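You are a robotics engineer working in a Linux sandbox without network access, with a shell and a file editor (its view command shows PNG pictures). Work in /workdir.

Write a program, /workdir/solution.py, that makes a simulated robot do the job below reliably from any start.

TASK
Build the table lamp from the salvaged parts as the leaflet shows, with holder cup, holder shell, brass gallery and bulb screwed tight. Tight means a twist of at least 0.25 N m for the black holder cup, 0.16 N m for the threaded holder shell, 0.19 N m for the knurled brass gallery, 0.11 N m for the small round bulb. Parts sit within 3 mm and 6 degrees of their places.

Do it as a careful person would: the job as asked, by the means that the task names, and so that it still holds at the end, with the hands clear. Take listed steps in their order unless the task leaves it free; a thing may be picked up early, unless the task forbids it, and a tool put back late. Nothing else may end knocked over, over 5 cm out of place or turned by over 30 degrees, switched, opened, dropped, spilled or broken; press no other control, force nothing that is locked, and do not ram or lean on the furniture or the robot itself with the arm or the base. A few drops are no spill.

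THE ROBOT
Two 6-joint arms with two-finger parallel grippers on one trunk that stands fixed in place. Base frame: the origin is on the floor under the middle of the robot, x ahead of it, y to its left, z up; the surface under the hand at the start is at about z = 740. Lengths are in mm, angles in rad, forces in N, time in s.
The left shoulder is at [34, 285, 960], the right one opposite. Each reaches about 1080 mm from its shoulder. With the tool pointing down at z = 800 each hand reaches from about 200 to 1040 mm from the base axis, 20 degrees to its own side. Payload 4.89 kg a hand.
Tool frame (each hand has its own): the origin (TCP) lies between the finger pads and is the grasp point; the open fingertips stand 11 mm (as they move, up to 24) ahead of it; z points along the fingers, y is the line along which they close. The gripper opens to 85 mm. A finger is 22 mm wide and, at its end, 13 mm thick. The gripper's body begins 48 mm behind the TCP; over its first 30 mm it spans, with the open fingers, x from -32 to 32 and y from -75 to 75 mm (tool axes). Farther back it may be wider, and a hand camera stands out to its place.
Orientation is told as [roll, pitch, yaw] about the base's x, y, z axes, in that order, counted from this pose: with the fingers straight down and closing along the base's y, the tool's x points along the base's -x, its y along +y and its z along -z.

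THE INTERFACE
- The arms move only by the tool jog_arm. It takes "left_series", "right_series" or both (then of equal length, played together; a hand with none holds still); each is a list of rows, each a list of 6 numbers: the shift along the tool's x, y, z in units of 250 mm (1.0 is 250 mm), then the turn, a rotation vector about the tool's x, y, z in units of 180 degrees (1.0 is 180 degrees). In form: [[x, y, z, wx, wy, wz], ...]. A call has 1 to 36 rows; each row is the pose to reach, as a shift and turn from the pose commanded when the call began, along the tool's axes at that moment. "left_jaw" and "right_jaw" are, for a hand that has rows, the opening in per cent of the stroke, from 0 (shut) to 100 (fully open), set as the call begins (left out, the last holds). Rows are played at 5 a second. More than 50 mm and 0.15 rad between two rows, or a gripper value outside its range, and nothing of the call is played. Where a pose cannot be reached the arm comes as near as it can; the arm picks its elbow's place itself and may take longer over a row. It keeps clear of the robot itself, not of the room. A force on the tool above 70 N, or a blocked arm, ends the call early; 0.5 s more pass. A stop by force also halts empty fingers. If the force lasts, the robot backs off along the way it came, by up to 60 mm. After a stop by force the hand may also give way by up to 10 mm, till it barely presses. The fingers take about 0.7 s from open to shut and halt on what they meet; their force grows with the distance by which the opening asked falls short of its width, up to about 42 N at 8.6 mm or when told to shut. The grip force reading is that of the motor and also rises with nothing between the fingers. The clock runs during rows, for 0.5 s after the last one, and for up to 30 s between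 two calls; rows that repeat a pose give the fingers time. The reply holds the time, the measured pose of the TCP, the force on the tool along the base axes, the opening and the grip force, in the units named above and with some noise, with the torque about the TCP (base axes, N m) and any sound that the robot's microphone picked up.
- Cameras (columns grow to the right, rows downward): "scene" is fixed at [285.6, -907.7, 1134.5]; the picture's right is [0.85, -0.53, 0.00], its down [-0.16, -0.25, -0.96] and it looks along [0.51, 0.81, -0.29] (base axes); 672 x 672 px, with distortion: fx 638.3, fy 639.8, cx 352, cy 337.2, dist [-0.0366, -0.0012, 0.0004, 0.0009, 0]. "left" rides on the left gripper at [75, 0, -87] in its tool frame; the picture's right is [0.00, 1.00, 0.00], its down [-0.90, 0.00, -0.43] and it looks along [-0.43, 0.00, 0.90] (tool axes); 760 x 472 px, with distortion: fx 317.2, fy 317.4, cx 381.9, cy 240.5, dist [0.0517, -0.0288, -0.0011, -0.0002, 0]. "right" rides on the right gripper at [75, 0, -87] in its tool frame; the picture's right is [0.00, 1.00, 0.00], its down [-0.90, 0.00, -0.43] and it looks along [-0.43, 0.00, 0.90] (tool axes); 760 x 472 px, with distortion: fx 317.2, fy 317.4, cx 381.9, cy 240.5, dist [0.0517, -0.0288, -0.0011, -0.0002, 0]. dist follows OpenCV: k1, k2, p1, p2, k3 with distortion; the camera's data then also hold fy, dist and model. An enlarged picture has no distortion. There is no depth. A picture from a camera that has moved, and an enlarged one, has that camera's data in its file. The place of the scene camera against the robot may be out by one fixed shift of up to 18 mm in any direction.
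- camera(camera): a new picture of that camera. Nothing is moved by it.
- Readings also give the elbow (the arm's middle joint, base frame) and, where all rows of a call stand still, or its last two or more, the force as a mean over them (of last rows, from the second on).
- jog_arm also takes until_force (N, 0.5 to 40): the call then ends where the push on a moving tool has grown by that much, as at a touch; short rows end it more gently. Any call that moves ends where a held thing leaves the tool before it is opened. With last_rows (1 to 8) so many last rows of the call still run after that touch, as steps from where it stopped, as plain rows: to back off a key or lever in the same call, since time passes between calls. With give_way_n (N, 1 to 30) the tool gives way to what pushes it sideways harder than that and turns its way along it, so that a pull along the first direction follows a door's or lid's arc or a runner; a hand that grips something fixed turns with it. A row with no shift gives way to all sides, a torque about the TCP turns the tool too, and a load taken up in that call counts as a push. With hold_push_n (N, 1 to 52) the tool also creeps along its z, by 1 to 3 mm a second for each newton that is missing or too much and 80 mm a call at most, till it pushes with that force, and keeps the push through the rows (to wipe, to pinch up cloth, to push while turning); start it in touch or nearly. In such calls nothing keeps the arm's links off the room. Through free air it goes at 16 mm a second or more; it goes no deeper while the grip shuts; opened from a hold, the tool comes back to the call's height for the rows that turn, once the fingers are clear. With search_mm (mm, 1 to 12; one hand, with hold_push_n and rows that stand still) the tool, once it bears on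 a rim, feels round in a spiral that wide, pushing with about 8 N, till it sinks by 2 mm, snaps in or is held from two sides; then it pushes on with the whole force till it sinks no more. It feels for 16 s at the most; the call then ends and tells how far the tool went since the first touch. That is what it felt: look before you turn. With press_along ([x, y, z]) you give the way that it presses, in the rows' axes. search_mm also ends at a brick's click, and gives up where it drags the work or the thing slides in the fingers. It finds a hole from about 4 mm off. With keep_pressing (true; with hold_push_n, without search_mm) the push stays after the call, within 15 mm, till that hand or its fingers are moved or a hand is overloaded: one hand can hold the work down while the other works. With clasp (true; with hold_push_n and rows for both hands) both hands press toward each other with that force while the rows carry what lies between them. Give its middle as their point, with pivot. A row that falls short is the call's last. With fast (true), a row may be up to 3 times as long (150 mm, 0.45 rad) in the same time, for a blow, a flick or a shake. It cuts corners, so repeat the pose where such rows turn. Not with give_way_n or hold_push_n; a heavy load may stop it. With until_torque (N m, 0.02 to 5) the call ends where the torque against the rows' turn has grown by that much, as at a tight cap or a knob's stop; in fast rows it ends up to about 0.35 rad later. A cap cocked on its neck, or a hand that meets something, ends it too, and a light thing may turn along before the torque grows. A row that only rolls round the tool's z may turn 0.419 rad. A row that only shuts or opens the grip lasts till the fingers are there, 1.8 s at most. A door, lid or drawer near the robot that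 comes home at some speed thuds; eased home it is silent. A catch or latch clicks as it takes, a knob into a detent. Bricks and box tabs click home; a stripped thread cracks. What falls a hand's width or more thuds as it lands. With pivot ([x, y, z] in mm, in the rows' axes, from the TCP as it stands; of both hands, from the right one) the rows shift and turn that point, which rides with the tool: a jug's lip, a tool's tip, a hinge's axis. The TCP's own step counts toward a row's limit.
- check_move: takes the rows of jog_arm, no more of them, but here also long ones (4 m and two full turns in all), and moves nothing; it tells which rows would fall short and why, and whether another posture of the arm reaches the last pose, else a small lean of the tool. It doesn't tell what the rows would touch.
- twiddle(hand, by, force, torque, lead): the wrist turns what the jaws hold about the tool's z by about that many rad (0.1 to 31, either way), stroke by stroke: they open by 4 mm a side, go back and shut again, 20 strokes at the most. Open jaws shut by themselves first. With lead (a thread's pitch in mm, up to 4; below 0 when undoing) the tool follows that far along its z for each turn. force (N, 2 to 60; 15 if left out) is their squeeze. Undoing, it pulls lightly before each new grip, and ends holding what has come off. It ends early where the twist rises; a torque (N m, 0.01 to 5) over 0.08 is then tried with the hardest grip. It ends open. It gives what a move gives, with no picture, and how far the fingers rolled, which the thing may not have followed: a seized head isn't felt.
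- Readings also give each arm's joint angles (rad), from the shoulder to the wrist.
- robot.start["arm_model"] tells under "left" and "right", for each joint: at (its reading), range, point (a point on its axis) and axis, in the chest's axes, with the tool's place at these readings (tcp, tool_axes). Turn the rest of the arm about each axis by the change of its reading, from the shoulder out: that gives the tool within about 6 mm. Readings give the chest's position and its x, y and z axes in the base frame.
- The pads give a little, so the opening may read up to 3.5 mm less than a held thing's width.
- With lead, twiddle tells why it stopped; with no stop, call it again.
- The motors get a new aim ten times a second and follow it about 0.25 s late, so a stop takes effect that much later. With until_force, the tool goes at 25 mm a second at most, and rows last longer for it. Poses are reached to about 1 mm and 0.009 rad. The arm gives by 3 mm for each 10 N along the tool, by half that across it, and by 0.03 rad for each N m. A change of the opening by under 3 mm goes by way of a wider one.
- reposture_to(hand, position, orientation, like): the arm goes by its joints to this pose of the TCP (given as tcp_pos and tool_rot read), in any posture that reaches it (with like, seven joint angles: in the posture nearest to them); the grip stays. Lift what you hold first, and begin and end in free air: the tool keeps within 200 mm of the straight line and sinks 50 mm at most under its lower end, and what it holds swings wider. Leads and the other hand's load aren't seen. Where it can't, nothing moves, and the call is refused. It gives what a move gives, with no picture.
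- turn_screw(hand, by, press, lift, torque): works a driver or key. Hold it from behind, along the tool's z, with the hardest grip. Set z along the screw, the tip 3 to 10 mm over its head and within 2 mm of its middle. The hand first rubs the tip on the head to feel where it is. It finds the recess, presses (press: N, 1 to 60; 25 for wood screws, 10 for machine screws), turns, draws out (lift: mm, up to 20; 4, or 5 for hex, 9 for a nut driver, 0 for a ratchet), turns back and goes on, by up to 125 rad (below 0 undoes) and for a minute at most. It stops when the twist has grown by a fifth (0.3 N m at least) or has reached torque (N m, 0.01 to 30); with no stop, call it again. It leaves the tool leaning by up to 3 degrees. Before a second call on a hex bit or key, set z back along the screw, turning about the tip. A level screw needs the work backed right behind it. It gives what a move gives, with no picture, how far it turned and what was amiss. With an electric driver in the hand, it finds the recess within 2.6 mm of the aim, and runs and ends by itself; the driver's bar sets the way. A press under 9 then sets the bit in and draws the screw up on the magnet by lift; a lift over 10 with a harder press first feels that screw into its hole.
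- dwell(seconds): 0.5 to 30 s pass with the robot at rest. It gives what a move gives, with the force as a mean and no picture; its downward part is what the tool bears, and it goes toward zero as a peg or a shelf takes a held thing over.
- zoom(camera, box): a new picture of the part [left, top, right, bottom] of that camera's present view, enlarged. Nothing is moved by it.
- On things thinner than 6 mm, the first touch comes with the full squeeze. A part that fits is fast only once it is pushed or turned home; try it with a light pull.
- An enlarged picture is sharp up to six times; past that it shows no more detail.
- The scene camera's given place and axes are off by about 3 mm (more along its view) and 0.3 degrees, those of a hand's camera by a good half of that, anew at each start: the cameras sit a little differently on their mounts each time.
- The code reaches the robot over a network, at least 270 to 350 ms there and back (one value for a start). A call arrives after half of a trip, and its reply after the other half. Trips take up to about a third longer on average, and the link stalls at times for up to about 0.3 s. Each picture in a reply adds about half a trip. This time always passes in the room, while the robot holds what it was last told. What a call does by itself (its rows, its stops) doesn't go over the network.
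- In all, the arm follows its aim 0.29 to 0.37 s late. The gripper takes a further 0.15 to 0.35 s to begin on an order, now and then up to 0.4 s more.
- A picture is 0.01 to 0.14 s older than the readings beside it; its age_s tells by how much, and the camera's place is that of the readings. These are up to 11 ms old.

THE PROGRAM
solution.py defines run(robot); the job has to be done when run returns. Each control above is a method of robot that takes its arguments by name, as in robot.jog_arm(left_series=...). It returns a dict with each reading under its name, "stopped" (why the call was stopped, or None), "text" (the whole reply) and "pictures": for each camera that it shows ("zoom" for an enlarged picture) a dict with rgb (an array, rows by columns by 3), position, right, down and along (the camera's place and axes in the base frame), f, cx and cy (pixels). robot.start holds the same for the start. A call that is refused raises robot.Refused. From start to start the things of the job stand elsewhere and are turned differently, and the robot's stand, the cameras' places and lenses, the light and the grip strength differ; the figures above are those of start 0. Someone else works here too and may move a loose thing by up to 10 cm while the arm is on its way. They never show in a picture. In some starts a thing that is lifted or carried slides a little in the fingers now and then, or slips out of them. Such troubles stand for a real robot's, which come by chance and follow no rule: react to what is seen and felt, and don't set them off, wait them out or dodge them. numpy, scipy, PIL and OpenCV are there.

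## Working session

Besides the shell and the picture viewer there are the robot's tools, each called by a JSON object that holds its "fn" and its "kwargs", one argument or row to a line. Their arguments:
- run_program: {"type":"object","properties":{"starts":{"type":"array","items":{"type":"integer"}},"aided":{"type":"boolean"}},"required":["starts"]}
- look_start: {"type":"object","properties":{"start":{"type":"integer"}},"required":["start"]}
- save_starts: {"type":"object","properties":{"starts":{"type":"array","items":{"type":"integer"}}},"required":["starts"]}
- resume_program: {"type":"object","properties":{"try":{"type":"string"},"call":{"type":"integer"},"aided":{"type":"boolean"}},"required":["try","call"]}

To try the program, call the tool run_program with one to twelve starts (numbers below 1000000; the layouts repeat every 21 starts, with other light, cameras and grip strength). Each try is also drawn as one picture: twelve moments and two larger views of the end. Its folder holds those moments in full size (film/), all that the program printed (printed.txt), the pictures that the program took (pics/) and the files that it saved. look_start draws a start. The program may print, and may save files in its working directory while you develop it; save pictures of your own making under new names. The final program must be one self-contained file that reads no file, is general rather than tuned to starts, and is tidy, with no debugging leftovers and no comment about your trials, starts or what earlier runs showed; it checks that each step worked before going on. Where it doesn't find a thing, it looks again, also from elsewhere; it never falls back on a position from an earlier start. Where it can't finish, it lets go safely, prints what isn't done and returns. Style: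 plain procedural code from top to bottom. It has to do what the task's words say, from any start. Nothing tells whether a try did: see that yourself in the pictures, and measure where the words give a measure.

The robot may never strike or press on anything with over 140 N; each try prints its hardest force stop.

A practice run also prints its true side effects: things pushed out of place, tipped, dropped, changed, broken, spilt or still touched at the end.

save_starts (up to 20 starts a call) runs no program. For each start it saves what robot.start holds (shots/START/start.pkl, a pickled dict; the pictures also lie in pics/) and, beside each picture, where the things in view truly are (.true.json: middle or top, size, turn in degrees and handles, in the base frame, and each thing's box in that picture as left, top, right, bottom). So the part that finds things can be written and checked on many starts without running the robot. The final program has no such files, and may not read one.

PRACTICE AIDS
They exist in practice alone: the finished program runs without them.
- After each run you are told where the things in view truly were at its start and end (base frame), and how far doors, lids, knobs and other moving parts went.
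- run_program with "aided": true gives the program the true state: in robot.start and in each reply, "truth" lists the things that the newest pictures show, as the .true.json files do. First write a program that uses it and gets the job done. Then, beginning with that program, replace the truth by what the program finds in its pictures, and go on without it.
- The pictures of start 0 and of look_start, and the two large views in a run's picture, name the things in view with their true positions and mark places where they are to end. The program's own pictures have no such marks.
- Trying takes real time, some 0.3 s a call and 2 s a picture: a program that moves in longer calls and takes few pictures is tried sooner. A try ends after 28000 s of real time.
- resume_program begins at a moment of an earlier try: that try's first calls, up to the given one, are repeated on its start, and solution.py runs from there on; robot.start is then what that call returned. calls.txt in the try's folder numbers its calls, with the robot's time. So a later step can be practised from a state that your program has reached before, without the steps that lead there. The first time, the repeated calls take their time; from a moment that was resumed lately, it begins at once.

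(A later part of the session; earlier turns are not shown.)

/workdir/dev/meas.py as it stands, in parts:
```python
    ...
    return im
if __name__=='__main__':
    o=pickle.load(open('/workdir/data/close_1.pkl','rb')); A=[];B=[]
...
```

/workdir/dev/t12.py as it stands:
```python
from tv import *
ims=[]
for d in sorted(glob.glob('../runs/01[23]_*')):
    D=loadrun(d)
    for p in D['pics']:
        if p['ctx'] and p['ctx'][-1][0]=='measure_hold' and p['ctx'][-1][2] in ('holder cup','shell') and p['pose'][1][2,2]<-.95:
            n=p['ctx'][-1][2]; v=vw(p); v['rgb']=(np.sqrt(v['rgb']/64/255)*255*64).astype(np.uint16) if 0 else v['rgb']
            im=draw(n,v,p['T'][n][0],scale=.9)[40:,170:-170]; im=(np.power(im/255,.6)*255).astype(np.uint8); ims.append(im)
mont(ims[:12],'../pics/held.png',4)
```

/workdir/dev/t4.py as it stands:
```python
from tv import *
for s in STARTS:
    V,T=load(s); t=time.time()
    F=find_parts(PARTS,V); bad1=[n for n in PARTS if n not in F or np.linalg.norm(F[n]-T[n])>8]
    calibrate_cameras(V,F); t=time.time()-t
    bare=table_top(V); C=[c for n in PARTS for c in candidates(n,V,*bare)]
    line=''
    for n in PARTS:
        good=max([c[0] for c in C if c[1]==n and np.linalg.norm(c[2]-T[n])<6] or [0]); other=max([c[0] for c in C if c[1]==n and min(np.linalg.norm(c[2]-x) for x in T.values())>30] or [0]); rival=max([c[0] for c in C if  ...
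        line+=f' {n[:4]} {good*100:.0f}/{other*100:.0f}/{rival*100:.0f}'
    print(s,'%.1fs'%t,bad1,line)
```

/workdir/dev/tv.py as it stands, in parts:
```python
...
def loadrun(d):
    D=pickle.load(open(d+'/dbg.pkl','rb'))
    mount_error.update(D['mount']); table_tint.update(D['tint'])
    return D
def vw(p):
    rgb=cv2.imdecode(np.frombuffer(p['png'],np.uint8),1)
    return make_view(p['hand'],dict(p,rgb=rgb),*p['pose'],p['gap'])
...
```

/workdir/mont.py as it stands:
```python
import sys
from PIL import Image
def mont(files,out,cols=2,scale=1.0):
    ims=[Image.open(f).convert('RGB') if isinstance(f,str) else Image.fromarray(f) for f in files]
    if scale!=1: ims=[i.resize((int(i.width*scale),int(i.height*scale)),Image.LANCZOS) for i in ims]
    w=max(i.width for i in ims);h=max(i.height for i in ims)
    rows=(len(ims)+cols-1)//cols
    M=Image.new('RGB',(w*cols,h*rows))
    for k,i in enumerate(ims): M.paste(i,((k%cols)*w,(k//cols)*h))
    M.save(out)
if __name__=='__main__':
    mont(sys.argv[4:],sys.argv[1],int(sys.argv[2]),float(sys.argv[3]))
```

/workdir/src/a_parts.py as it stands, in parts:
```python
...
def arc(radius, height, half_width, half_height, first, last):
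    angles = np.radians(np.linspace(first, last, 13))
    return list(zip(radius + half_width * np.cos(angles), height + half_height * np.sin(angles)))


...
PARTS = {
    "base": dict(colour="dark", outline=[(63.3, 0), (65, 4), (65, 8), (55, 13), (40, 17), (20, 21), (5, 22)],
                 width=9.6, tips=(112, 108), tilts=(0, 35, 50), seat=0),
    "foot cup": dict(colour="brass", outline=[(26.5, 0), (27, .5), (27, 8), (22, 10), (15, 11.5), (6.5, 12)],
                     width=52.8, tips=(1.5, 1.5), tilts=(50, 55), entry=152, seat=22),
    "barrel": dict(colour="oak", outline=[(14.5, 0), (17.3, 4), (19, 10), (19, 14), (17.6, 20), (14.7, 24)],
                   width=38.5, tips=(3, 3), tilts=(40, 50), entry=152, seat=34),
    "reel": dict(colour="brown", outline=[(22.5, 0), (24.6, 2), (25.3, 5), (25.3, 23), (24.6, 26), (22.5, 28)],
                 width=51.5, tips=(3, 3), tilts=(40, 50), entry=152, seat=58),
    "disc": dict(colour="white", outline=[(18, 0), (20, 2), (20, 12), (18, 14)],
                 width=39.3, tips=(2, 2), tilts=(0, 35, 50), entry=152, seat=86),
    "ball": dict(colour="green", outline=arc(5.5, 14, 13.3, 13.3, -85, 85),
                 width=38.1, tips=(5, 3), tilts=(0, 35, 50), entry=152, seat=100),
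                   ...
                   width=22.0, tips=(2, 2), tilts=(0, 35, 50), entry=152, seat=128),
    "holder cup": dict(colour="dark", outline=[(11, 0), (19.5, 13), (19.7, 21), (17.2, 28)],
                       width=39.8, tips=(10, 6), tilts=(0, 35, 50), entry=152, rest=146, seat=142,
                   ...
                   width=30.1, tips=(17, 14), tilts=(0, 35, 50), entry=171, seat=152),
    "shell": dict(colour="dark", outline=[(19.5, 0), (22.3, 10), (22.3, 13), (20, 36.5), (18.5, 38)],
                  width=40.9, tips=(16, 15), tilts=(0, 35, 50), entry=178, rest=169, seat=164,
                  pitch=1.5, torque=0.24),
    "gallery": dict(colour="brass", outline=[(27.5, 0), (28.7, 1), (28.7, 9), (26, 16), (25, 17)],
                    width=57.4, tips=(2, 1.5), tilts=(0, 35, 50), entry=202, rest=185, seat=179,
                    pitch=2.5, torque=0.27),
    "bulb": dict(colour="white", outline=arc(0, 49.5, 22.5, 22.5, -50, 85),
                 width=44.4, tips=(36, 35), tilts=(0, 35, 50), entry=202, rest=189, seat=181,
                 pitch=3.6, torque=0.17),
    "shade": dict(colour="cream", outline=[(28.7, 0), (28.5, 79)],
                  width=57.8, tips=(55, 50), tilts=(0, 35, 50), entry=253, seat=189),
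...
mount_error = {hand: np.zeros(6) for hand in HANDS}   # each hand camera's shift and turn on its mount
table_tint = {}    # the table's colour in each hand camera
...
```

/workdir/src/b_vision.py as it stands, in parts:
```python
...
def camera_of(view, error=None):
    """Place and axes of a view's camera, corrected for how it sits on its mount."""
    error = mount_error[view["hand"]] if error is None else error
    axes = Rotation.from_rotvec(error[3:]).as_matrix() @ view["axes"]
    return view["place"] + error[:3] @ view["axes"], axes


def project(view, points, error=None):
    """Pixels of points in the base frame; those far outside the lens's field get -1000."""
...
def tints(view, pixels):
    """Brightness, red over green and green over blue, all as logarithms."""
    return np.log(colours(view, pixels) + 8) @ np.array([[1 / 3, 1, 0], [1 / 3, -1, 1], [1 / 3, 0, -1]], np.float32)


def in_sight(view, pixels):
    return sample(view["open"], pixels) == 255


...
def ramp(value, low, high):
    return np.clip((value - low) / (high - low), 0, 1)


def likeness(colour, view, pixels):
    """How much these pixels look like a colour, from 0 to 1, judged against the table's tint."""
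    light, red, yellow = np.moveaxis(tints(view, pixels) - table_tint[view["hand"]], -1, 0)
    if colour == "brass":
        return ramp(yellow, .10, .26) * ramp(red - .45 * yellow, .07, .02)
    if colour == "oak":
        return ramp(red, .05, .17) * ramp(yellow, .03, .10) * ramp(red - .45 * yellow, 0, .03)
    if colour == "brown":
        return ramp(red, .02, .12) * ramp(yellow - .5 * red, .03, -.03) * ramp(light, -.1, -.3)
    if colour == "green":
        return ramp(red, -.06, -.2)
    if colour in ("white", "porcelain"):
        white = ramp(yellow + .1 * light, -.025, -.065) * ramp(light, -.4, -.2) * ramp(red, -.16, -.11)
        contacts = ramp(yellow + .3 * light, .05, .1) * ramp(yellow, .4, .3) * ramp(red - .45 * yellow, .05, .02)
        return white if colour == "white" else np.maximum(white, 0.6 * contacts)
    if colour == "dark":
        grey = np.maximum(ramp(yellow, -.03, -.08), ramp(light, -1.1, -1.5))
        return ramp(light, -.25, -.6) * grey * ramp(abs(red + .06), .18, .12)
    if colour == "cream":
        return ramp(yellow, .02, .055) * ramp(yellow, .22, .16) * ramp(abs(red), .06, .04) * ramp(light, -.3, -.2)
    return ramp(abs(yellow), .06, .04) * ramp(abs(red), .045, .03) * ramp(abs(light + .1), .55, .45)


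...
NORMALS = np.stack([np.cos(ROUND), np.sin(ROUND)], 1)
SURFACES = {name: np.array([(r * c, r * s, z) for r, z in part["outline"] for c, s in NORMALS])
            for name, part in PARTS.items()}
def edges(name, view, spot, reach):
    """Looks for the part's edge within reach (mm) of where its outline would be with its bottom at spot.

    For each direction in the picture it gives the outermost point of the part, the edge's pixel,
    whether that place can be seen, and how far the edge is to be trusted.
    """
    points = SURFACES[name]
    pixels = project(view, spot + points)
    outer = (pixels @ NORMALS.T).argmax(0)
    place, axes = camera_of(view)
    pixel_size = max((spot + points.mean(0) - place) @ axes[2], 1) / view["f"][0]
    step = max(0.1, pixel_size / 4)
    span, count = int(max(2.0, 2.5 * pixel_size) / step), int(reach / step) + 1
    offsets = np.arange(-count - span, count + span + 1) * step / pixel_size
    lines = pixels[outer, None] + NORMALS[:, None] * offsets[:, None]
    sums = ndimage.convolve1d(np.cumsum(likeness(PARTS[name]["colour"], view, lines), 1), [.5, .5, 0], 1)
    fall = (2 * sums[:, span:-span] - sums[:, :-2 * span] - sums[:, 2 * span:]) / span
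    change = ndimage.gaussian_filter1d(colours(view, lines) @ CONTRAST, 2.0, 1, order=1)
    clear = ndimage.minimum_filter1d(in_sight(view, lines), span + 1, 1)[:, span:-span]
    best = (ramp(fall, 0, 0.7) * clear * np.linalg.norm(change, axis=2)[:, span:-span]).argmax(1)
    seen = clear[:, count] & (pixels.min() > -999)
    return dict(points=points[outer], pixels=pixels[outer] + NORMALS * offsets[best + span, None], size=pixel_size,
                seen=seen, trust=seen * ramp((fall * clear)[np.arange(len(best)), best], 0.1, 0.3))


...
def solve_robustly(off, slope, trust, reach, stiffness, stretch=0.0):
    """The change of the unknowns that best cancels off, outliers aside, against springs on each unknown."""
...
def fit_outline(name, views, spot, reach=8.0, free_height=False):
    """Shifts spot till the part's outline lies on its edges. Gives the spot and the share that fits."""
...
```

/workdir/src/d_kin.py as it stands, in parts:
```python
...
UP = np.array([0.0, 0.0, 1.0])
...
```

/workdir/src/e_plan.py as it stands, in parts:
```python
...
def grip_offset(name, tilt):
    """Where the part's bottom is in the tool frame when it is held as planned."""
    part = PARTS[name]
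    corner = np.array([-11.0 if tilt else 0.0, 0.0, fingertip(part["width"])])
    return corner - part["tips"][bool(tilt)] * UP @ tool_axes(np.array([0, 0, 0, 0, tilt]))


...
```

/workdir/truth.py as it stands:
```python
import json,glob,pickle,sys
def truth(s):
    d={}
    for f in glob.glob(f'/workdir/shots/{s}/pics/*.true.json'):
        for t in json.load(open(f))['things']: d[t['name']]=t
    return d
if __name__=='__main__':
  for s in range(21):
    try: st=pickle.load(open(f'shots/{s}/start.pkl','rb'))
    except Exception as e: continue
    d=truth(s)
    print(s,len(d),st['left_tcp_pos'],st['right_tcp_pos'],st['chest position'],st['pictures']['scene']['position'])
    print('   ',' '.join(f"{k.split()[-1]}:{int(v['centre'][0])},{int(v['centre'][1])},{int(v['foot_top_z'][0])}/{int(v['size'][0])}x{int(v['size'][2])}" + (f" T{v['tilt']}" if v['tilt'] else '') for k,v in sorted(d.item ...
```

View /workdir/pics/held.png

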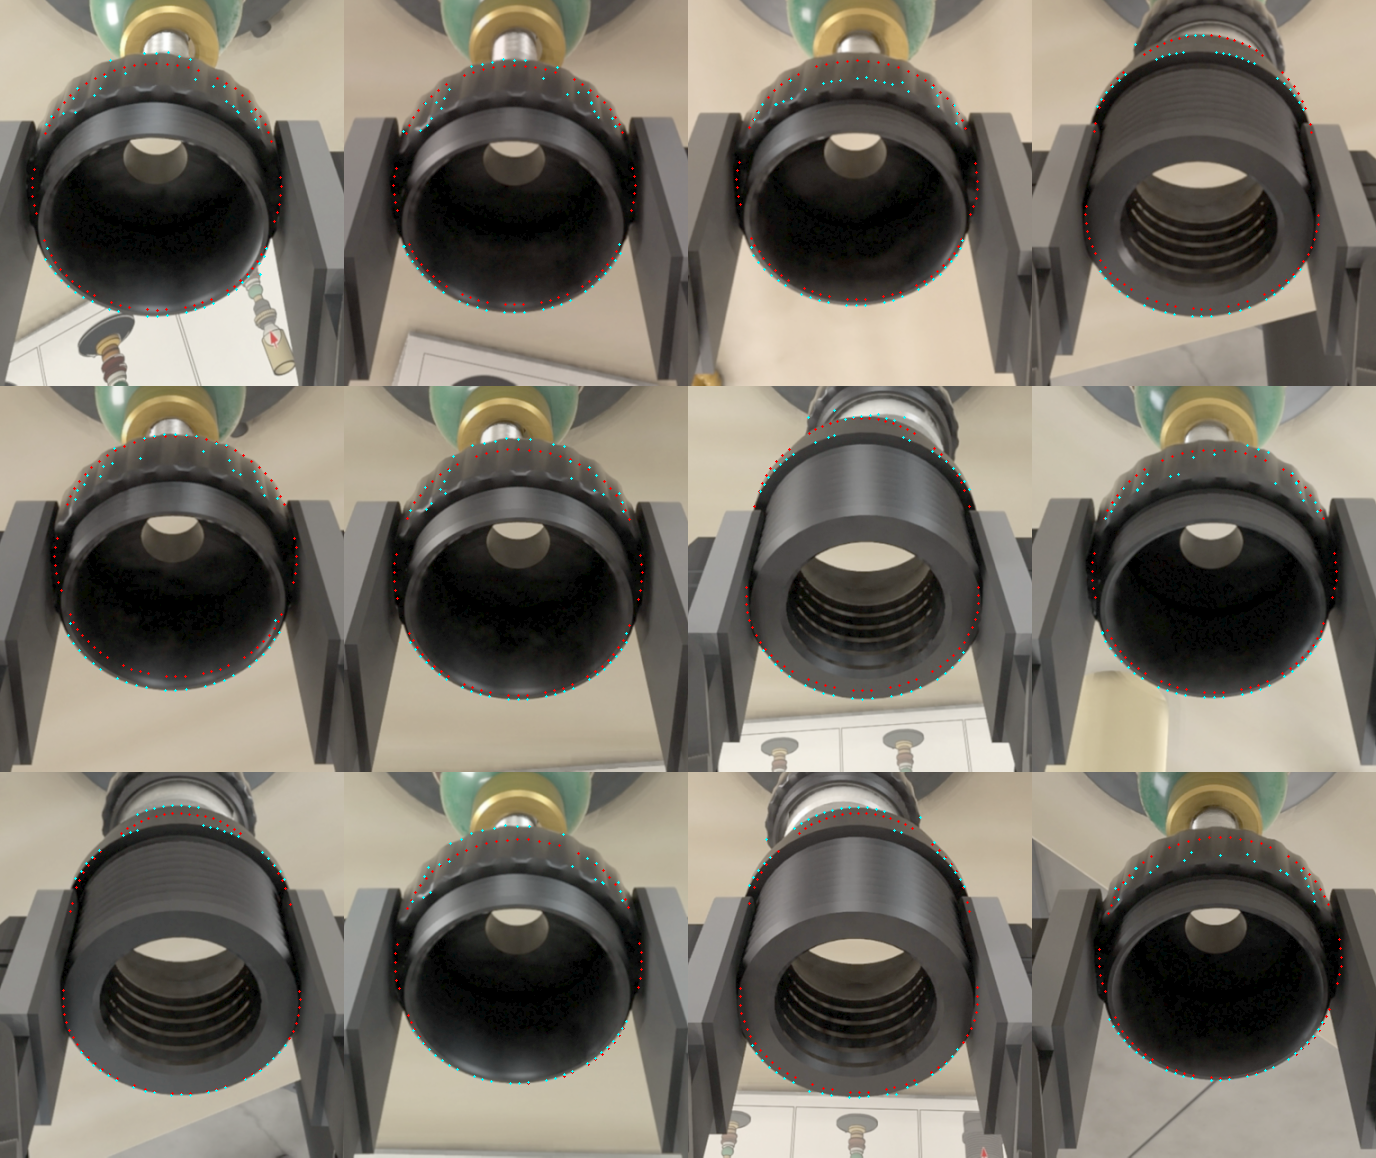

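```bash
cd /workdir/dev && cat > t13.py <<'E'
from tv import *
import collections
R=collections.defaultdict(list)
for d in sorted(glob.glob('../runs/01[23]_*')):
    D=loadrun(d)
    for p in D['pics']:
        if p['ctx'] and p['ctx'][-1][0] in('measure_hold','grasp') and p['ctx'][-1][2] in sys.argv[1:] and 'dist' not in p:
            n=p['ctx'][-1][2]; v=vw(p); t=p['T'][n][0]
            e=edges(n,v,t,2); m=project(v,t+e['points'])
            for off in (-2.5,-1.5,1.5,3):
                px=(m+NORMALS*off/e['size'])[None]; ok=in_sight(v,px)[0]
                R[n,p['ctx'][-1][0][0],off].append((tints(v,px)-table_tint[v['hand']])[0][ok])
for k,v in R.items():
    v=np.concatenate(v); print(k,len(v),*[np.percentile(v[:,i],[3,20,50,80,97]) for i in range(3)])
E
python3 t13.py "holder cup" shell bulb
```

```text
('holder cup', 'g', -2.5) 720 [-2.3  -1.89 -1.45 -1.07 -0.78] [-0.13 -0.08 -0.04 -0.02  0.02] [-0.2  -0.17 -0.14 -0.1  -0.04]
('holder cup', 'g', -1.5) 720 [-2.02 -1.67 -1.3  -1.   -0.61] [-0.11 -0.07 -0.03 -0.    0.02] [-0.2  -0.16 -0.13 -0.07 -0.  ]
('holder cup', 'g', 1.5) 720 [-1.   -0.63 -0.35 -0.13  0.02] [-0.02 -0.    0.01  0.02  0.03] [-0.06 -0.02 -0.    0.01  0.03]
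('holder cup', 'g', 3) 720 [-0.9  -0.54 -0.25 -0.07  0.05] [-0.01 -0.    0.01  0.02  0.03] [-0.04 -0.02 -0.    0.01  0.03]
('holder cup', 'm', -2.5) 706 [-2.58 -2.23 -1.73 -1.16 -0.9 ] [-0.15 -0.1  -0.06 -0.01  0.01] [-0.21 -0.18 -0.15 -0.1  -0.03]
('holder cup', 'm', -1.5) 612 [-2.58 -1.93 -1.36 -1.04 -0.69] [-0.14 -0.1  -0.03 -0.    0.03] [-0.2  -0.17 -0.12 -0.06 -0.01]
('holder cup', 'm', 1.5) 519 [-1.16 -0.45 -0.01  0.09  0.3 ] [-0.06 -0.02 -0.    0.01  0.05] [-0.14 -0.04 -0.01  0.01  0.15]
('holder cup', 'm', 3) 476 [-0.73 -0.12  0.03  0.13  0.33] [-0.09 -0.01 -0.    0.01  0.15] [-0.12 -0.03 -0.01  0.02  0.49]
('shell', 'g', -2.5) 576 [-2.08 -1.52 -1.22 -1.11 -0.99] [-0.1  -0.07 -0.04 -0.03  0.01] [-0.18 -0.17 -0.15 -0.11 -0.07]
('shell', 'g', -1.5) 576 [-2.12 -1.7  -1.22 -1.11 -0.99] [-0.1  -0.06 -0.04 -0.02  0.02] [-0.19 -0.17 -0.14 -0.11 -0.03]
('shell', 'g', 1.5) 576 [-0.99 -0.6  -0.32 -0.15 -0.04] [-0.02 -0.01  0.    0.01  0.02] [-0.05 -0.03 -0.01  0.    0.02]
('shell', 'g', 3) 576 [-0.7  -0.44 -0.24 -0.1  -0.01] [-0.02 -0.    0.    0.01  0.02] [-0.04 -0.02 -0.01  0.01  0.02]
('shell', 'm', -2.5) 479 [-2.24 -1.66 -1.25 -0.99 -0.77] [-0.11 -0.07 -0.04 -0.02  0.  ] [-0.18 -0.16 -0.14 -0.11 -0.06]
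('shell', 'm', -1.5) 445 [-2.52 -1.66 -1.13 -0.96 -0.77] [-0.11 -0.06 -0.04 -0.01  0.02] [-0.18 -0.16 -0.13 -0.09 -0.04]
('shell', 'm', 1.5) 386 [-1.29 -0.73 -0.07  0.11  0.19] [-0.1  -0.05 -0.01  0.    0.02] [-0.17 -0.11 -0.04 -0.01  0.02]
('shell', 'm', 3) 375 [-1.38 -0.43  0.    0.12  0.31] [-0.11 -0.05 -0.01  0.    0.01] [-0.18 -0.12 -0.03  0.    0.02]
('bulb', 'g', -2.5) 504 [0.07 0.16 0.27 0.38 0.46] [-0.07 -0.06 -0.05 -0.04 -0.03] [-0.12 -0.11 -0.1  -0.09 -0.07]
('bulb', 'g', -1.5) 504 [0.08 0.17 0.29 0.4  0.47] [-0.08 -0.05 -0.04 -0.04 -0.03] [-0.12 -0.11 -0.09 -0.08 -0.06]
('bulb', 'g', 1.5) 504 [-0.43 -0.22 -0.06  0.04  0.08] [-0.01 -0.01  0.    0.01  0.04] [-0.04 -0.02  0.    0.02  0.05]
('bulb', 'g', 3) 504 [-0.51 -0.2  -0.05  0.06  0.1 ] [-0.02 -0.01  0.    0.01  0.04] [-0.04 -0.02  0.    0.02  0.05]
('bulb', 'm', -2.5) 415 [-0.58 -0.16  0.16  0.34  0.45] [-0.08 -0.06 -0.05 -0.04 -0.04] [-0.16 -0.11 -0.1  -0.09 -0.08]
('bulb', 'm', -1.5) 381 [-0.66 -0.13  0.09  0.33  0.43] [-0.07 -0.06 -0.05 -0.04 -0.03] [-0.13 -0.11 -0.1  -0.09 -0.07]
('bulb', 'm', 1.5) 328 [-1.28 -0.26 -0.    0.15  0.34] [-0.08 -0.05 -0.02  0.    0.03] [-0.16 -0.12 -0.05 -0.    0.04]
('bulb', 'm', 3) 310 [-1.31 -0.33 -0.02  0.13  0.34] [-0.09 -0.05 -0.02  0.    0.07] [-0.16 -0.12 -0.05 -0.    0.11]
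```

```bash
cd /workdir/dev && cat > prof2.py <<'E'
from tv import *
import tv, collections
def gather(names,dirs):
    G=collections.defaultdict(list)
    for d in dirs:
        D=loadrun(d); s=d.split('start')[1]
        for p in D['pics']:
            c=p['ctx'][-1] if p['ctx'] else ('',)
            if c[0] in('measure_hold','grasp') and c[2] in names:
                n=c[2]; t=p['T'][n]
                if t[1]>1 or (c[0]=='grasp' and (n not in p['spots'] or np.linalg.norm(p['spots'][n]-t[0])>3)): continue
                v=vw(p); h=v['hand']; v['place'],v['axes']=camera_of(v); v['hand']=s+h+d
                mount_error[v['hand']]=np.zeros(6); table_tint[v['hand']]=table_tint[h]
                tilt=round(np.degrees(np.arccos(-p['pose'][1][2,2]))/5)*5
                G[n].append((v,t[0],'held' if c[0][0]=='m' else 'hover' if 'dist' in p else 'near',tilt,p['pose']))
    return G
def setout(n,o):
    PARTS[n]['outline']=o; SURFACES[n]=np.array([(r*c,r*s,z) for r,z in o for c,s in NORMALS])
def refine(n,G,par,make,sd):
    par=np.array(par,float); p0=par.copy(); sp=[g[1].copy() for g in G]
    for it in range(5):
        setout(n,make(par)); E=[edges(n,g[0],s,2.0 if it else 3) for g,s in zip(G,sp)]
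        def res(par,k,s):
            pts=np.array([(r*c,r*s_,z) for r,z in make(par) for c,s_ in NORMALS]); e=E[k]
            return ((project(G[k][0],s+pts)@NORMALS.T).max(0)-(e['pixels']*NORMALS).sum(1))*e['size']
        offs=[];J=[];W=[]
        for k,g in enumerate(G):
            o=res(par,k,sp[k]); j=np.zeros((72,len(par)+3*len(G)))
            for i in range(len(par)): j[:,i]=(res(par+.2*np.eye(len(par))[i],k,sp[k])-res(par-.2*np.eye(len(par))[i],k,sp[k]))/.4
            for i in range(3): j[:,len(par)+3*k+i]=res(par,k,sp[k]+np.eye(3)[i])-o
            offs.append(o);J.append(j);W.append(E[k]['trust']*(.3 if g[2]=='hover' else 1))
        stiff=np.r_[1/np.array(sd,float)**2*np.ones(len(par)),np.concatenate([[4,4,8 if g[2]=='held' else 25] for g in G])]
        stretch=np.r_[par-p0,np.concatenate([s-g[1] for s,g in zip(sp,G)])]
        ch=solve_robustly(np.concatenate(offs),np.vstack(J),np.concatenate(W),1.6,stiff,stretch)
        par+=ch[:len(par)]; sp=[s+c for s,c in zip(sp,ch[len(par):].reshape(-1,3))]
    setout(n,make(par)); return par
def report(n,G):
    R=collections.defaultdict(list)
    for v,t,kind,tilt,(tcp,ax) in G:
        if kind=='held': s,sh=fit_outline(n,[v],tcp+ax@grip_offset(n,tilt),reach=6,free_height=True)
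        else: s,sh=fit_outline(n,[v],t+[1,-1,0],reach=6)
        e=s-t; R[kind,tilt>0].append([e@np.cross(ax[:,1],UP),e@ax[:,1],e[2],sh])
    for k,v in sorted(R.items()):
        v=np.array(v); print('  ',n,k,len(v),'mean',v.mean(0),'sd',v.std(0)[:3],'max',abs(v[:,:3]).max(0),'min %.2f'%v[:,3].min())
DIRS=sorted(glob.glob('../runs/01[23]_*'))
if __name__=='__main__':
  for n in sys.argv[1:]:
    G=gather([n],DIRS)[n]
    if n=='ball': p=refine(n,G,[5.5,14,13.3,13.3],lambda p:arc(*p,-85,85),1)
    elif n=='bulb': p=refine(n,G,[0,49.5,22.5,22.5],lambda p:arc(*p,-50,85),[.01,1,1,1])
    else: p=refine(n,G,np.ravel(PARTS[n]['outline']),lambda p:[tuple(x) for x in p.reshape(-1,2)],1).reshape(-1,2)
    print(n,p.round(1).tolist()); report(n,G)
E
sed -i 's/ramp(light, -1.1, -1.5))/ramp(light, -.7, -1.1))/' ../src/b_vision.py
(python3 prof2.py "holder cup" shell barrel ball disc sleeve > /tmp/a.txt & python3 prof2.py "foot cup" reel insert gallery bulb shade > /tmp/b.txt; wait); cat /tmp/a.txt /tmp/b.txt
```

```text
holder cup [[11.0, 0.0], [18.6, 10.0], [20.3, 21.0], [17.3, 29.0]]
   holder cup ('held', False) 9 mean [-1.61 -0.21  1.59  0.85] sd [0.62 0.23 0.78] max [2.57 0.58 3.  ] min 0.74
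   holder cup ('held', True) 1 mean [-0.19  0.55 -0.15  1.  ] sd [0. 0. 0.] max [0.19 0.55 0.15] min 1.00
   holder cup ('hover', False) 9 mean [-0.02 -0.09  0.    0.97] sd [0.54 0.42 0.  ] max [0.72 0.87 0.  ] min 0.95
   holder cup ('hover', True) 1 mean [-0.28  0.5   0.    1.  ] sd [0. 0. 0.] max [0.28 0.5  0.  ] min 1.00
   holder cup ('near', False) 9 mean [-0.04 -0.15  0.    0.9 ] sd [0.54 0.46 0.  ] max [0.9 0.8 0. ] min 0.86
   holder cup ('near', True) 1 mean [-0.35  0.76  0.    0.99] sd [0. 0. 0.] max [0.35 0.76 0.  ] min 0.99
shell [[20.0, -0.6], [22.0, 10.1], [22.9, 13.5], [20.6, 36.1], [19.2, 38.7]]
   shell ('held', False) 5 mean [ 0.19 -0.46 -0.04  0.85] sd [0.89 0.69 0.55] max [1.47 1.6  0.84] min 0.76
   shell ('held', True) 3 mean [ 0.37 -0.16  0.28  0.88] sd [0.41 0.29 0.61] max [0.92 0.42 0.96] min 0.87
   shell ('hover', False) 5 mean [ 0.03 -0.31  0.    0.98] sd [0.5  0.53 0.  ] max [0.71 0.97 0.  ] min 0.96
   shell ('hover', True) 3 mean [-0.06 -0.06  0.    1.  ] sd [0.14 0.11 0.  ] max [0.24 0.2  0.  ] min 1.00
   shell ('near', False) 5 mean [-0.17 -0.35  0.    0.95] sd [0.57 0.57 0.  ] max [1.   1.15 0.  ] min 0.94
   shell ('near', True) 3 mean [ 0.09 -0.2   0.    1.  ] sd [0.19 0.13 0.  ] max [0.25 0.35 0.  ] min 1.00
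barrel [[14.5, 0.0], [17.3, 4.0], [19.0, 10.0], [19.3, 15.4], [17.6, 20.0], [14.7, 24.0]]
   barrel ('held', True) 12 mean [-0.25 -0.27  0.15  1.  ] sd [0.38 0.38 0.58] max [0.91 0.86 1.45] min 1.00
   barrel ('hover', True) 12 mean [-0.12 -0.19  0.    0.99] sd [0.39 0.52 0.  ] max [0.81 1.29 0.  ] min 0.98
   barrel ('near', True) 12 mean [-0.13 -0.16  0.    1.  ] sd [0.43 0.47 0.  ] max [0.76 1.22 0.  ] min 1.00
ball [5.6, 14.4, 13.6, 13.1]
   ball ('held', False) 7 mean [ 0.37  0.03 -0.07  0.95] sd [0.53 0.63 0.58] max [1.   1.   1.15] min 0.93
   ball ('held', True) 1 mean [-0.18 -0.73  0.52  1.  ] sd [0. 0. 0.] max [0.18 0.73 0.52] min 1.00
   ball ('hover', False) 9 mean [ 0.12 -0.02  0.    0.95] sd [0.61 0.68 0.  ] max [1.03 1.2  0.  ] min 0.91
   ball ('hover', True) 1 mean [0.07 0.49 0.   0.96] sd [0. 0. 0.] max [0.07 0.49 0.  ] min 0.96
   ball ('near', False) 9 mean [-0.32 -0.01  0.    0.99] sd [0.63 0.66 0.  ] max [1.34 1.07 0.  ] min 0.98
   ball ('near', True) 1 mean [0.   0.12 0.   1.  ] sd [0. 0. 0.] max [0.   0.12 0.  ] min 1.00
disc [[18.0, 0.0], [19.8, 1.4], [20.0, 11.8], [18.1, 14.1]]
   disc ('held', False) 11 mean [ 0.15 -0.17 -0.29  0.9 ] sd [0.57 0.34 0.5 ] max [1.25 0.74 1.23] min 0.77
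   disc ('held', True) 1 mean [ 0.53 -0.16 -0.46  0.92] sd [0. 0. 0.] max [0.53 0.16 0.46] min 0.92
   disc ('hover', False) 12 mean [ 0.26 -0.16  0.    0.94] sd [0.92 0.32 0.  ] max [1.76 0.81 0.  ] min 0.83
   disc ('hover', True) 2 mean [-0.2   0.15  0.    1.  ] sd [0.13 0.2  0.  ] max [0.33 0.34 0.  ] min 1.00
   disc ('near', False) 11 mean [-0.06 -0.14  0.    0.96] sd [0.76 0.37 0.  ] max [1.27 0.93 0.  ] min 0.83
   disc ('near', True) 2 mean [-0.23  0.04  0.    1.  ] sd [0.5  0.18 0.  ] max [0.73 0.22 0.  ] min 1.00
sleeve [[10.0, 0.0], [10.8, 0.7], [11.0, 12.8], [10.2, 14.0]]
   sleeve ('held', False) 7 mean [-0.08  0.08  0.17  1.  ] sd [0.51 0.35 0.43] max [0.86 0.45 0.92] min 1.00
   sleeve ('held', True) 3 mean [ 0.03 -0.05 -0.51  0.99] sd [0.2  0.17 0.67] max [0.3  0.29 1.42] min 0.98
   sleeve ('hover', False) 7 mean [-0.04 -0.02  0.    0.92] sd [0.39 0.26 0.  ] max [0.63 0.54 0.  ] min 0.88
   sleeve ('hover', True) 3 mean [-0.07 -0.05  0.    1.  ] sd [0.17 0.47 0.  ] max [0.31 0.6  0.  ] min 1.00
   sleeve ('near', False) 7 mean [-0.07  0.04  0.    1.  ] sd [0.47 0.19 0.  ] max [0.75 0.28 0.  ] min 0.99
   sleeve ('near', True) 3 mean [-0.09  0.01  0.    1.  ] sd [0.18 0.45 0.  ] max [0.32 0.64 0.  ] min 1.00
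foot cup [[26.5, 0.0], [26.7, 0.5], [26.8, 9.1], [22.0, 10.0], [15.0, 11.5], [6.5, 12.0]]
   foot cup ('held', True) 12 mean [-0.11 -0.3  -0.01  0.95] sd [0.46 0.47 0.45] max [0.89 1.08 0.72] min 0.89
   foot cup ('hover', True) 12 mean [-0.02 -0.25  0.    0.95] sd [0.53 0.61 0.  ] max [0.91 1.2  0.  ] min 0.92
   foot cup ('near', True) 12 mean [-0.05 -0.21  0.    0.99] sd [0.47 0.56 0.  ] max [0.73 1.34 0.  ] min 0.96
reel [[22.5, 0.0], [24.6, 2.0], [25.3, 5.0], [24.9, 23.3], [25.0, 26.0], [22.5, 28.0]]
   reel ('held', True) 12 mean [-0.25 -0.01 -0.75  0.99] sd [0.6  0.45 0.7 ] max [1.07 0.84 1.92] min 0.96
   reel ('hover', True) 12 mean [-0.3   0.05  0.    0.93] sd [0.45 0.44 0.  ] max [1.12 0.94 0.  ] min 0.90
   reel ('near', True) 12 mean [-0.33  0.03  0.    0.97] sd [0.45 0.39 0.  ] max [1.11 0.72 0.  ] min 0.94
insert [[14.0, 0.0], [14.9, 0.9], [15.0, 25.0], [14.2, 26.0]]
   insert ('held', False) 9 mean [-0.07 -0.29  0.14  0.91] sd [0.52 0.52 0.66] max [1.08 0.89 1.66] min 0.86
   insert ('held', True) 1 mean [ 0.58 -0.23 -0.13  0.94] sd [0. 0. 0.] max [0.58 0.23 0.13] min 0.94
   insert ('hover', False) 9 mean [ 0.09 -0.19  0.    0.86] sd [0.54 0.28 0.  ] max [0.69 0.71 0.  ] min 0.75
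   insert ('hover', True) 1 mean [-0.06  0.56  0.    1.  ] sd [0. 0. 0.] max [0.06 0.56 0.  ] min 1.00
   insert ('near', False) 9 mean [-0.05 -0.34  0.    0.86] sd [0.55 0.3  0.  ] max [0.88 0.85 0.  ] min 0.78
   insert ('near', True) 1 mean [-0.01  0.26  0.    1.  ] sd [0. 0. 0.] max [0.01 0.26 0.  ] min 1.00
gallery [[27.5, 0.0], [28.2, -0.3], [28.9, 8.9], [25.1, 16.1], [25.0, 17.0]]
   gallery ('held', False) 7 mean [-0.06 -0.46 -0.69  0.98] sd [0.29 0.51 0.47] max [0.47 1.33 1.42] min 0.96
   gallery ('hover', False) 7 mean [ 0.12 -0.3   0.    0.97] sd [0.51 0.32 0.  ] max [0.93 0.66 0.  ] min 0.95
   gallery ('near', False) 7 mean [-0.36 -0.25  0.    0.92] sd [0.45 0.38 0.  ] max [1.07 0.71 0.  ] min 0.91
bulb [-0.0, 49.9, 22.4, 22.7]
   bulb ('held', False) 6 mean [-0.01 -0.48  0.25  0.59] sd [0.74 0.46 0.45] max [1.1  1.07 0.77] min 0.42
   bulb ('held', True) 1 mean [ 0.2  -0.52  0.05  0.97] sd [0. 0. 0.] max [0.2  0.52 0.05] min 0.97
   bulb ('hover', False) 6 mean [-0.08 -0.3   0.    0.99] sd [0.69 0.32 0.  ] max [1.14 0.65 0.  ] min 0.97
   bulb ('hover', True) 1 mean [ 0.02 -0.34  0.    1.  ] sd [0. 0. 0.] max [0.02 0.34 0.  ] min 1.00
   bulb ('near', False) 6 mean [-0.04 -0.41  0.    0.98] sd [0.69 0.38 0.  ] max [1.29 0.81 0.  ] min 0.95
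   bulb ('near', True) 1 mean [-0.17 -0.33  0.    1.  ] sd [0. 0. 0.] max [0.17 0.33 0.  ] min 1.00
shade [[28.7, 0.5], [29.0, 79.4]]
   shade ('held', False) 4 mean [-0.21 -0.11  0.25  0.89] sd [0.45 0.55 0.33] max [0.87 0.75 0.69] min 0.85
   shade ('held', True) 3 mean [-0.21 -0.52  0.28  0.95] sd [0.36 0.23 0.6 ] max [0.72 0.71 0.9 ] min 0.94
   shade ('hover', False) 4 mean [ 0.15 -0.51  0.    0.86] sd [0.58 0.69 0.  ] max [0.8  1.43 0.  ] min 0.78
   shade ('hover', True) 3 mean [-0.35 -0.73  0.    0.88] sd [0.68 0.37 0.  ] max [1.18 1.24 0.  ] min 0.85
   shade ('near', False) 4 mean [ 0.1  -0.31  0.    0.99] sd [0.5  0.53 0.  ] max [0.65 0.97 0.  ] min 0.98
   shade ('near', True) 3 mean [-0.44 -0.68  0.    0.94] sd [0.74 0.28 0.  ] max [1.2 1.  0. ] min 0.92
```

```bash
cd /workdir/dev && python3 - <<'E'
s=open('../src/a_parts.py').read()
for a,b in [("(27, .5), (27, 8), (22, 10)","(26.8, 1), (26.8, 9), (22, 10)"),
("(19, 10), (19, 14), (17.6, 20)","(19, 10), (19.3, 15.4), (17.6, 20)"),
("(25.3, 23), (24.6, 26), (22.5, 28)","(25.1, 23.3), (25, 26), (22.5, 28)"),
("(18, 0), (20, 2), (20, 12), (18, 14)","(18, 0), (19.9, 1.5), (20, 12), (18, 14)"),
("arc(5.5, 14, 13.3, 13.3,","arc(5.6, 14.4, 13.6, 13.1,"),
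("(11, 0), (19.5, 13), (19.7, 21), (17.2, 28)","(11, 0), (19, 10), (20.3, 21), (17.3, 29)"),
("(19.5, 0), (22.3, 10), (22.3, 13), (20, 36.5), (18.5, 38)","(20.2, 0), (22, 10), (22.9, 13.5), (20.6, 36), (19.2, 38.6)"),
("(27.5, 0), (28.7, 1), (28.7, 9), (26, 16), (25, 17)","(28.3, 0), (28.9, 9), (25, 16.6)"),
("arc(0, 49.5, 22.5, 22.5,","arc(0, 49.9, 22.4, 22.6,"),
("(28.7, 0), (28.5, 79)","(28.8, 0), (29, 79.5)")]:
    assert a in s,a; s=s.replace(a,b)
open('../src/a_parts.py','w').write(s)
s=open('../src/b_vision.py').read()
s=s.replace("best = (ramp(fall, 0, 0.7) * clear","best = (ramp(fall, 0, 0.7) ** 2 * clear")
open('../src/b_vision.py','w').write(s)
E
python3 prof2.py "holder cup" shell; python3 t12.py
```

```text
holder cup [[11.0, 0.0], [17.9, 8.0], [20.4, 20.8], [17.2, 29.1]]
   holder cup ('held', False) 9 mean [-1.04 -0.24  1.06  0.89] sd [0.75 0.22 0.82] max [1.97 0.57 2.71] min 0.83
   holder cup ('held', True) 1 mean [-0.18  0.55 -0.18  1.  ] sd [0. 0. 0.] max [0.18 0.55 0.18] min 1.00
   holder cup ('hover', False) 9 mean [-0.09 -0.1   0.    0.98] sd [0.55 0.43 0.  ] max [0.78 0.87 0.  ] min 0.97
   holder cup ('hover', True) 1 mean [-0.3   0.51  0.    1.  ] sd [0. 0. 0.] max [0.3  0.51 0.  ] min 1.00
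   holder cup ('near', False) 9 mean [-0.03 -0.16  0.    0.91] sd [0.53 0.46 0.  ] max [0.84 0.79 0.  ] min 0.88
   holder cup ('near', True) 1 mean [-0.34  0.75  0.    0.99] sd [0. 0. 0.] max [0.34 0.75 0.  ] min 0.99
shell [[20.0, -0.6], [22.0, 10.0], [22.9, 14.0], [20.6, 36.0], [19.2, 38.6]]
   shell ('held', False) 5 mean [ 0.72 -0.48 -0.51  0.83] sd [1.99 0.69 1.54] max [4.51 1.59 3.52] min 0.79
   shell ('held', True) 3 mean [ 0.38 -0.16  0.28  0.89] sd [0.42 0.3  0.63] max [0.94 0.42 0.97] min 0.88
   shell ('hover', False) 5 mean [-0.04 -0.31  0.    0.98] sd [0.51 0.53 0.  ] max [0.77 0.95 0.  ] min 0.96
   shell ('hover', True) 3 mean [-0.07 -0.08  0.    1.  ] sd [0.14 0.12 0.  ] max [0.24 0.23 0.  ] min 0.99
   shell ('near', False) 5 mean [-0.22 -0.35  0.    0.96] sd [0.57 0.57 0.  ] max [1.04 1.16 0.  ] min 0.94
   shell ('near', True) 3 mean [ 0.09 -0.2   0.    1.  ] sd [0.19 0.13 0.  ] max [0.25 0.35 0.  ] min 1.00
```

View /workdir/pics/held.png

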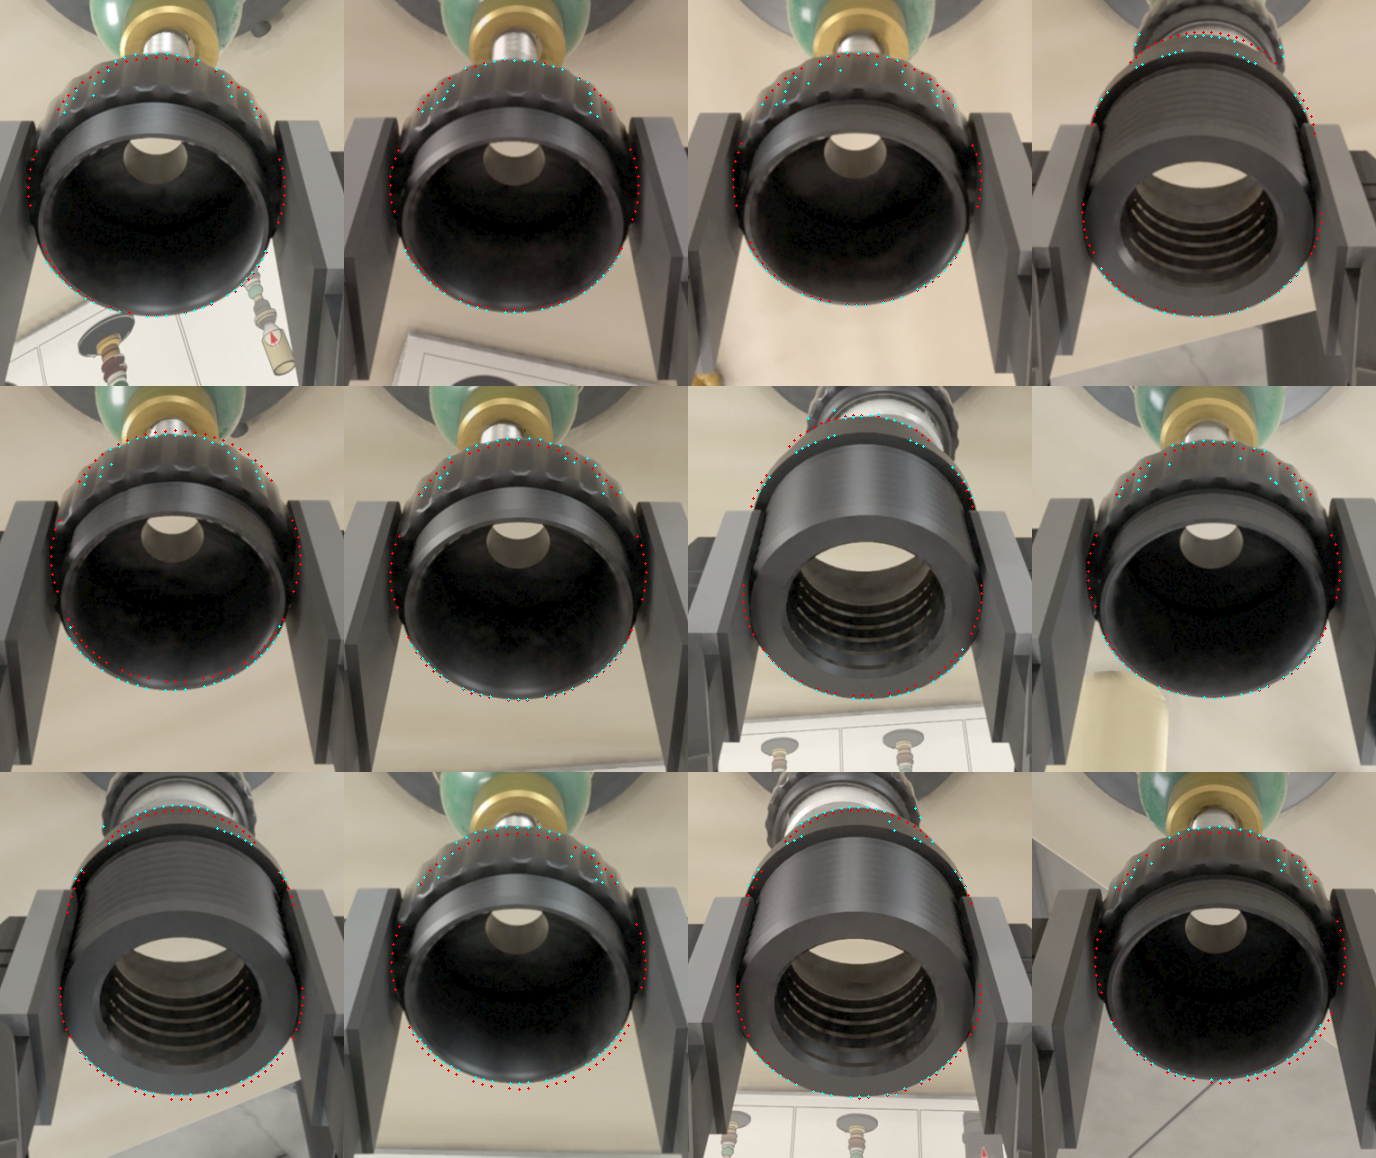

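```bash
cd /workdir/dev && python3 - <<'E'
s=open('../src/b_vision.py').read()
s=s.replace("""        grey = np.maximum(ramp(yellow, -.03, -.08), ramp(light, -.7, -1.1))
        return ramp(light, -.25, -.6) * grey * ramp(abs(red + .06), .18, .12)
""","""        grey = ramp(light, -.25, -.6) * ramp(yellow, -.03, -.08)
        return np.maximum(grey, ramp(light, -.15, -1.2)) * ramp(abs(red + .06), .18, .12)
""")
open('../src/b_vision.py','w').write(s)
s=open('../src/a_parts.py').read()
s=s.replace("(11, 0), (19, 10), (20.3, 21), (17.3, 29)","(11, 0), (17.9, 8), (20.4, 20.8), (17.2, 29)")
open('../src/a_parts.py','w').write(s)
E
(python3 prof2.py "holder cup" shell > /tmp/a.txt & python3 t4.py >/tmp/b.txt; wait); cat /tmp/a.txt; cut -c1-200 /tmp/b.txt
```

```text
holder cup [[11.0, 0.0], [17.9, 6.8], [20.4, 20.8], [17.1, 29.2]]
   holder cup ('held', False) 9 mean [-0.84 -0.26  0.87  0.98] sd [0.52 0.2  0.7 ] max [1.8  0.56 2.15] min 0.94
   holder cup ('held', True) 1 mean [-0.17  0.55 -0.14  0.99] sd [0. 0. 0.] max [0.17 0.55 0.14] min 0.99
   holder cup ('hover', False) 9 mean [ 0.02 -0.13  0.    0.95] sd [0.6  0.43 0.  ] max [0.79 0.82 0.  ] min 0.91
   holder cup ('hover', True) 1 mean [-0.32  0.51  0.    1.  ] sd [0. 0. 0.] max [0.32 0.51 0.  ] min 1.00
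   holder cup ('near', False) 9 mean [ 0.04 -0.18  0.    0.87] sd [0.56 0.46 0.  ] max [0.78 0.81 0.  ] min 0.80
   holder cup ('near', True) 1 mean [-0.38  0.72  0.    1.  ] sd [0. 0. 0.] max [0.38 0.72 0.  ] min 1.00
shell [[20.2, -0.4], [22.0, 10.0], [22.9, 13.9], [20.6, 36.0], [19.2, 38.7]]
   shell ('held', False) 5 mean [ 0.06 -0.46  0.06  0.87] sd [0.79 0.69 0.47] max [1.02 1.6  0.71] min 0.78
   shell ('held', True) 3 mean [ 0.38 -0.16  0.3   0.88] sd [0.42 0.29 0.61] max [0.93 0.41 0.98] min 0.87
   shell ('hover', False) 5 mean [ 0.02 -0.31  0.    0.98] sd [0.48 0.53 0.  ] max [0.71 0.96 0.  ] min 0.96
   shell ('hover', True) 3 mean [-0.08 -0.03  0.    1.  ] sd [0.14 0.13 0.  ] max [0.27 0.21 0.  ] min 1.00
   shell ('near', False) 5 mean [-0.18 -0.35  0.    0.95] sd [0.57 0.57 0.  ] max [1.01 1.15 0.  ] min 0.92
   shell ('near', True) 3 mean [ 0.09 -0.19  0.    1.  ] sd [0.19 0.13 0.  ] max [0.25 0.33 0.  ] min 1.00
0 9.4s []  base 82/7/0 foot 89/9/39 barr 89/25/0 reel 91/0/0 disc 79/24/29 ball 86/4/0 slee 87/15/7 hold 88/3/19 inse 61/22/22 shel 93/0/23 gall 72/9/44 bulb 86/20/14 shad 48/12/0
2 7.2s []  base 80/5/0 foot 82/9/38 barr 84/28/0 reel 93/0/0 disc 83/18/42 ball 84/0/0 slee 82/20/8 hold 85/6/17 inse 55/23/26 shel 86/7/22 gall 73/7/45 bulb 83/23/16 shad 54/5/0
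3 7.6s []  base 79/6/0 foot 85/9/33 barr 95/26/0 reel 94/0/9 disc 85/21/47 ball 85/0/7 slee 85/21/9 hold 91/9/22 inse 57/22/25 shel 94/1/24 gall 77/7/39 bulb 87/24/13 shad 38/2/0
4 8.0s []  base 85/8/0 foot 82/4/34 barr 89/28/0 reel 93/0/0 disc 83/17/46 ball 87/8/0 slee 89/0/7 hold 89/10/18 inse 53/20/24 shel 97/7/23 gall 76/7/35 bulb 89/17/23 shad 60/0/0
5 8.8s ['insert']  base 85/6/0 foot 81/4/36 barr 91/34/0 reel 92/0/14 disc 70/13/26 ball 83/10/0 slee 62/0/6 hold 83/12/13 inse 56/22/24 shel 90/7/27 gall 85/3/48 bulb 83/21/16 shad 55/0/0
7 7.0s []  base 86/7/0 foot 84/8/33 barr 88/31/0 reel 94/0/0 disc 87/16/52 ball 64/10/0 slee 85/5/8 hold 78/8/16 inse 45/23/23 shel 85/7/33 gall 83/10/42 bulb 84/17/20 shad 65/4/13
9 7.1s []  base 81/8/0 foot 79/5/31 barr 89/28/0 reel 92/10/0 disc 72/18/24 ball 85/10/0 slee 85/4/8 hold 87/9/21 inse 60/27/28 shel 79/9/27 gall 82/5/42 bulb 83/21/21 shad 54/0/0
12 6.4s []  base 82/7/0 foot 89/6/36 barr 84/29/0 reel 93/0/15 disc 81/17/37 ball 89/6/0 slee 85/5/8 hold 93/6/20 inse 66/23/31 shel 96/5/25 gall 87/9/43 bulb 85/22/16 shad 62/0/0
14 9.8s []  base 86/8/0 foot 85/7/44 barr 90/30/0 reel 85/0/0 disc 87/16/37 ball 87/11/5 slee 88/5/8 hold 92/10/24 inse 56/20/25 shel 98/6/25 gall 85/9/49 bulb 88/23/20 shad 61/8/0
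16 8.2s ['insert', 'shade']  base 82/6/0 foot 83/5/37 barr 94/27/0 reel 89/4/0 disc 69/14/42 ball 85/0/0 slee 86/3/10 hold 87/0/17 inse 49/23/30 shel 88/0/24 gall 73/7/45 bulb 80/19/19 shad 0/11/18
17 7.7s []  base 81/7/0 foot 80/5/39 barr 91/25/0 reel 86/0/10 disc 74/12/42 ball 85/4/0 slee 77/3/8 hold 78/3/17 inse 50/20/20 shel 79/0/25 gall 82/6/41 bulb 71/17/13 shad 47/6/0
18 9.7s []  base 84/7/0 foot 81/9/29 barr 93/28/0 reel 96/7/0 disc 80/16/45 ball 81/0/0 slee 86/16/7 hold 89/7/20 inse 41/28/20 shel 95/0/26 gall 76/6/42 bulb 63/16/19 shad 52/7/14
```

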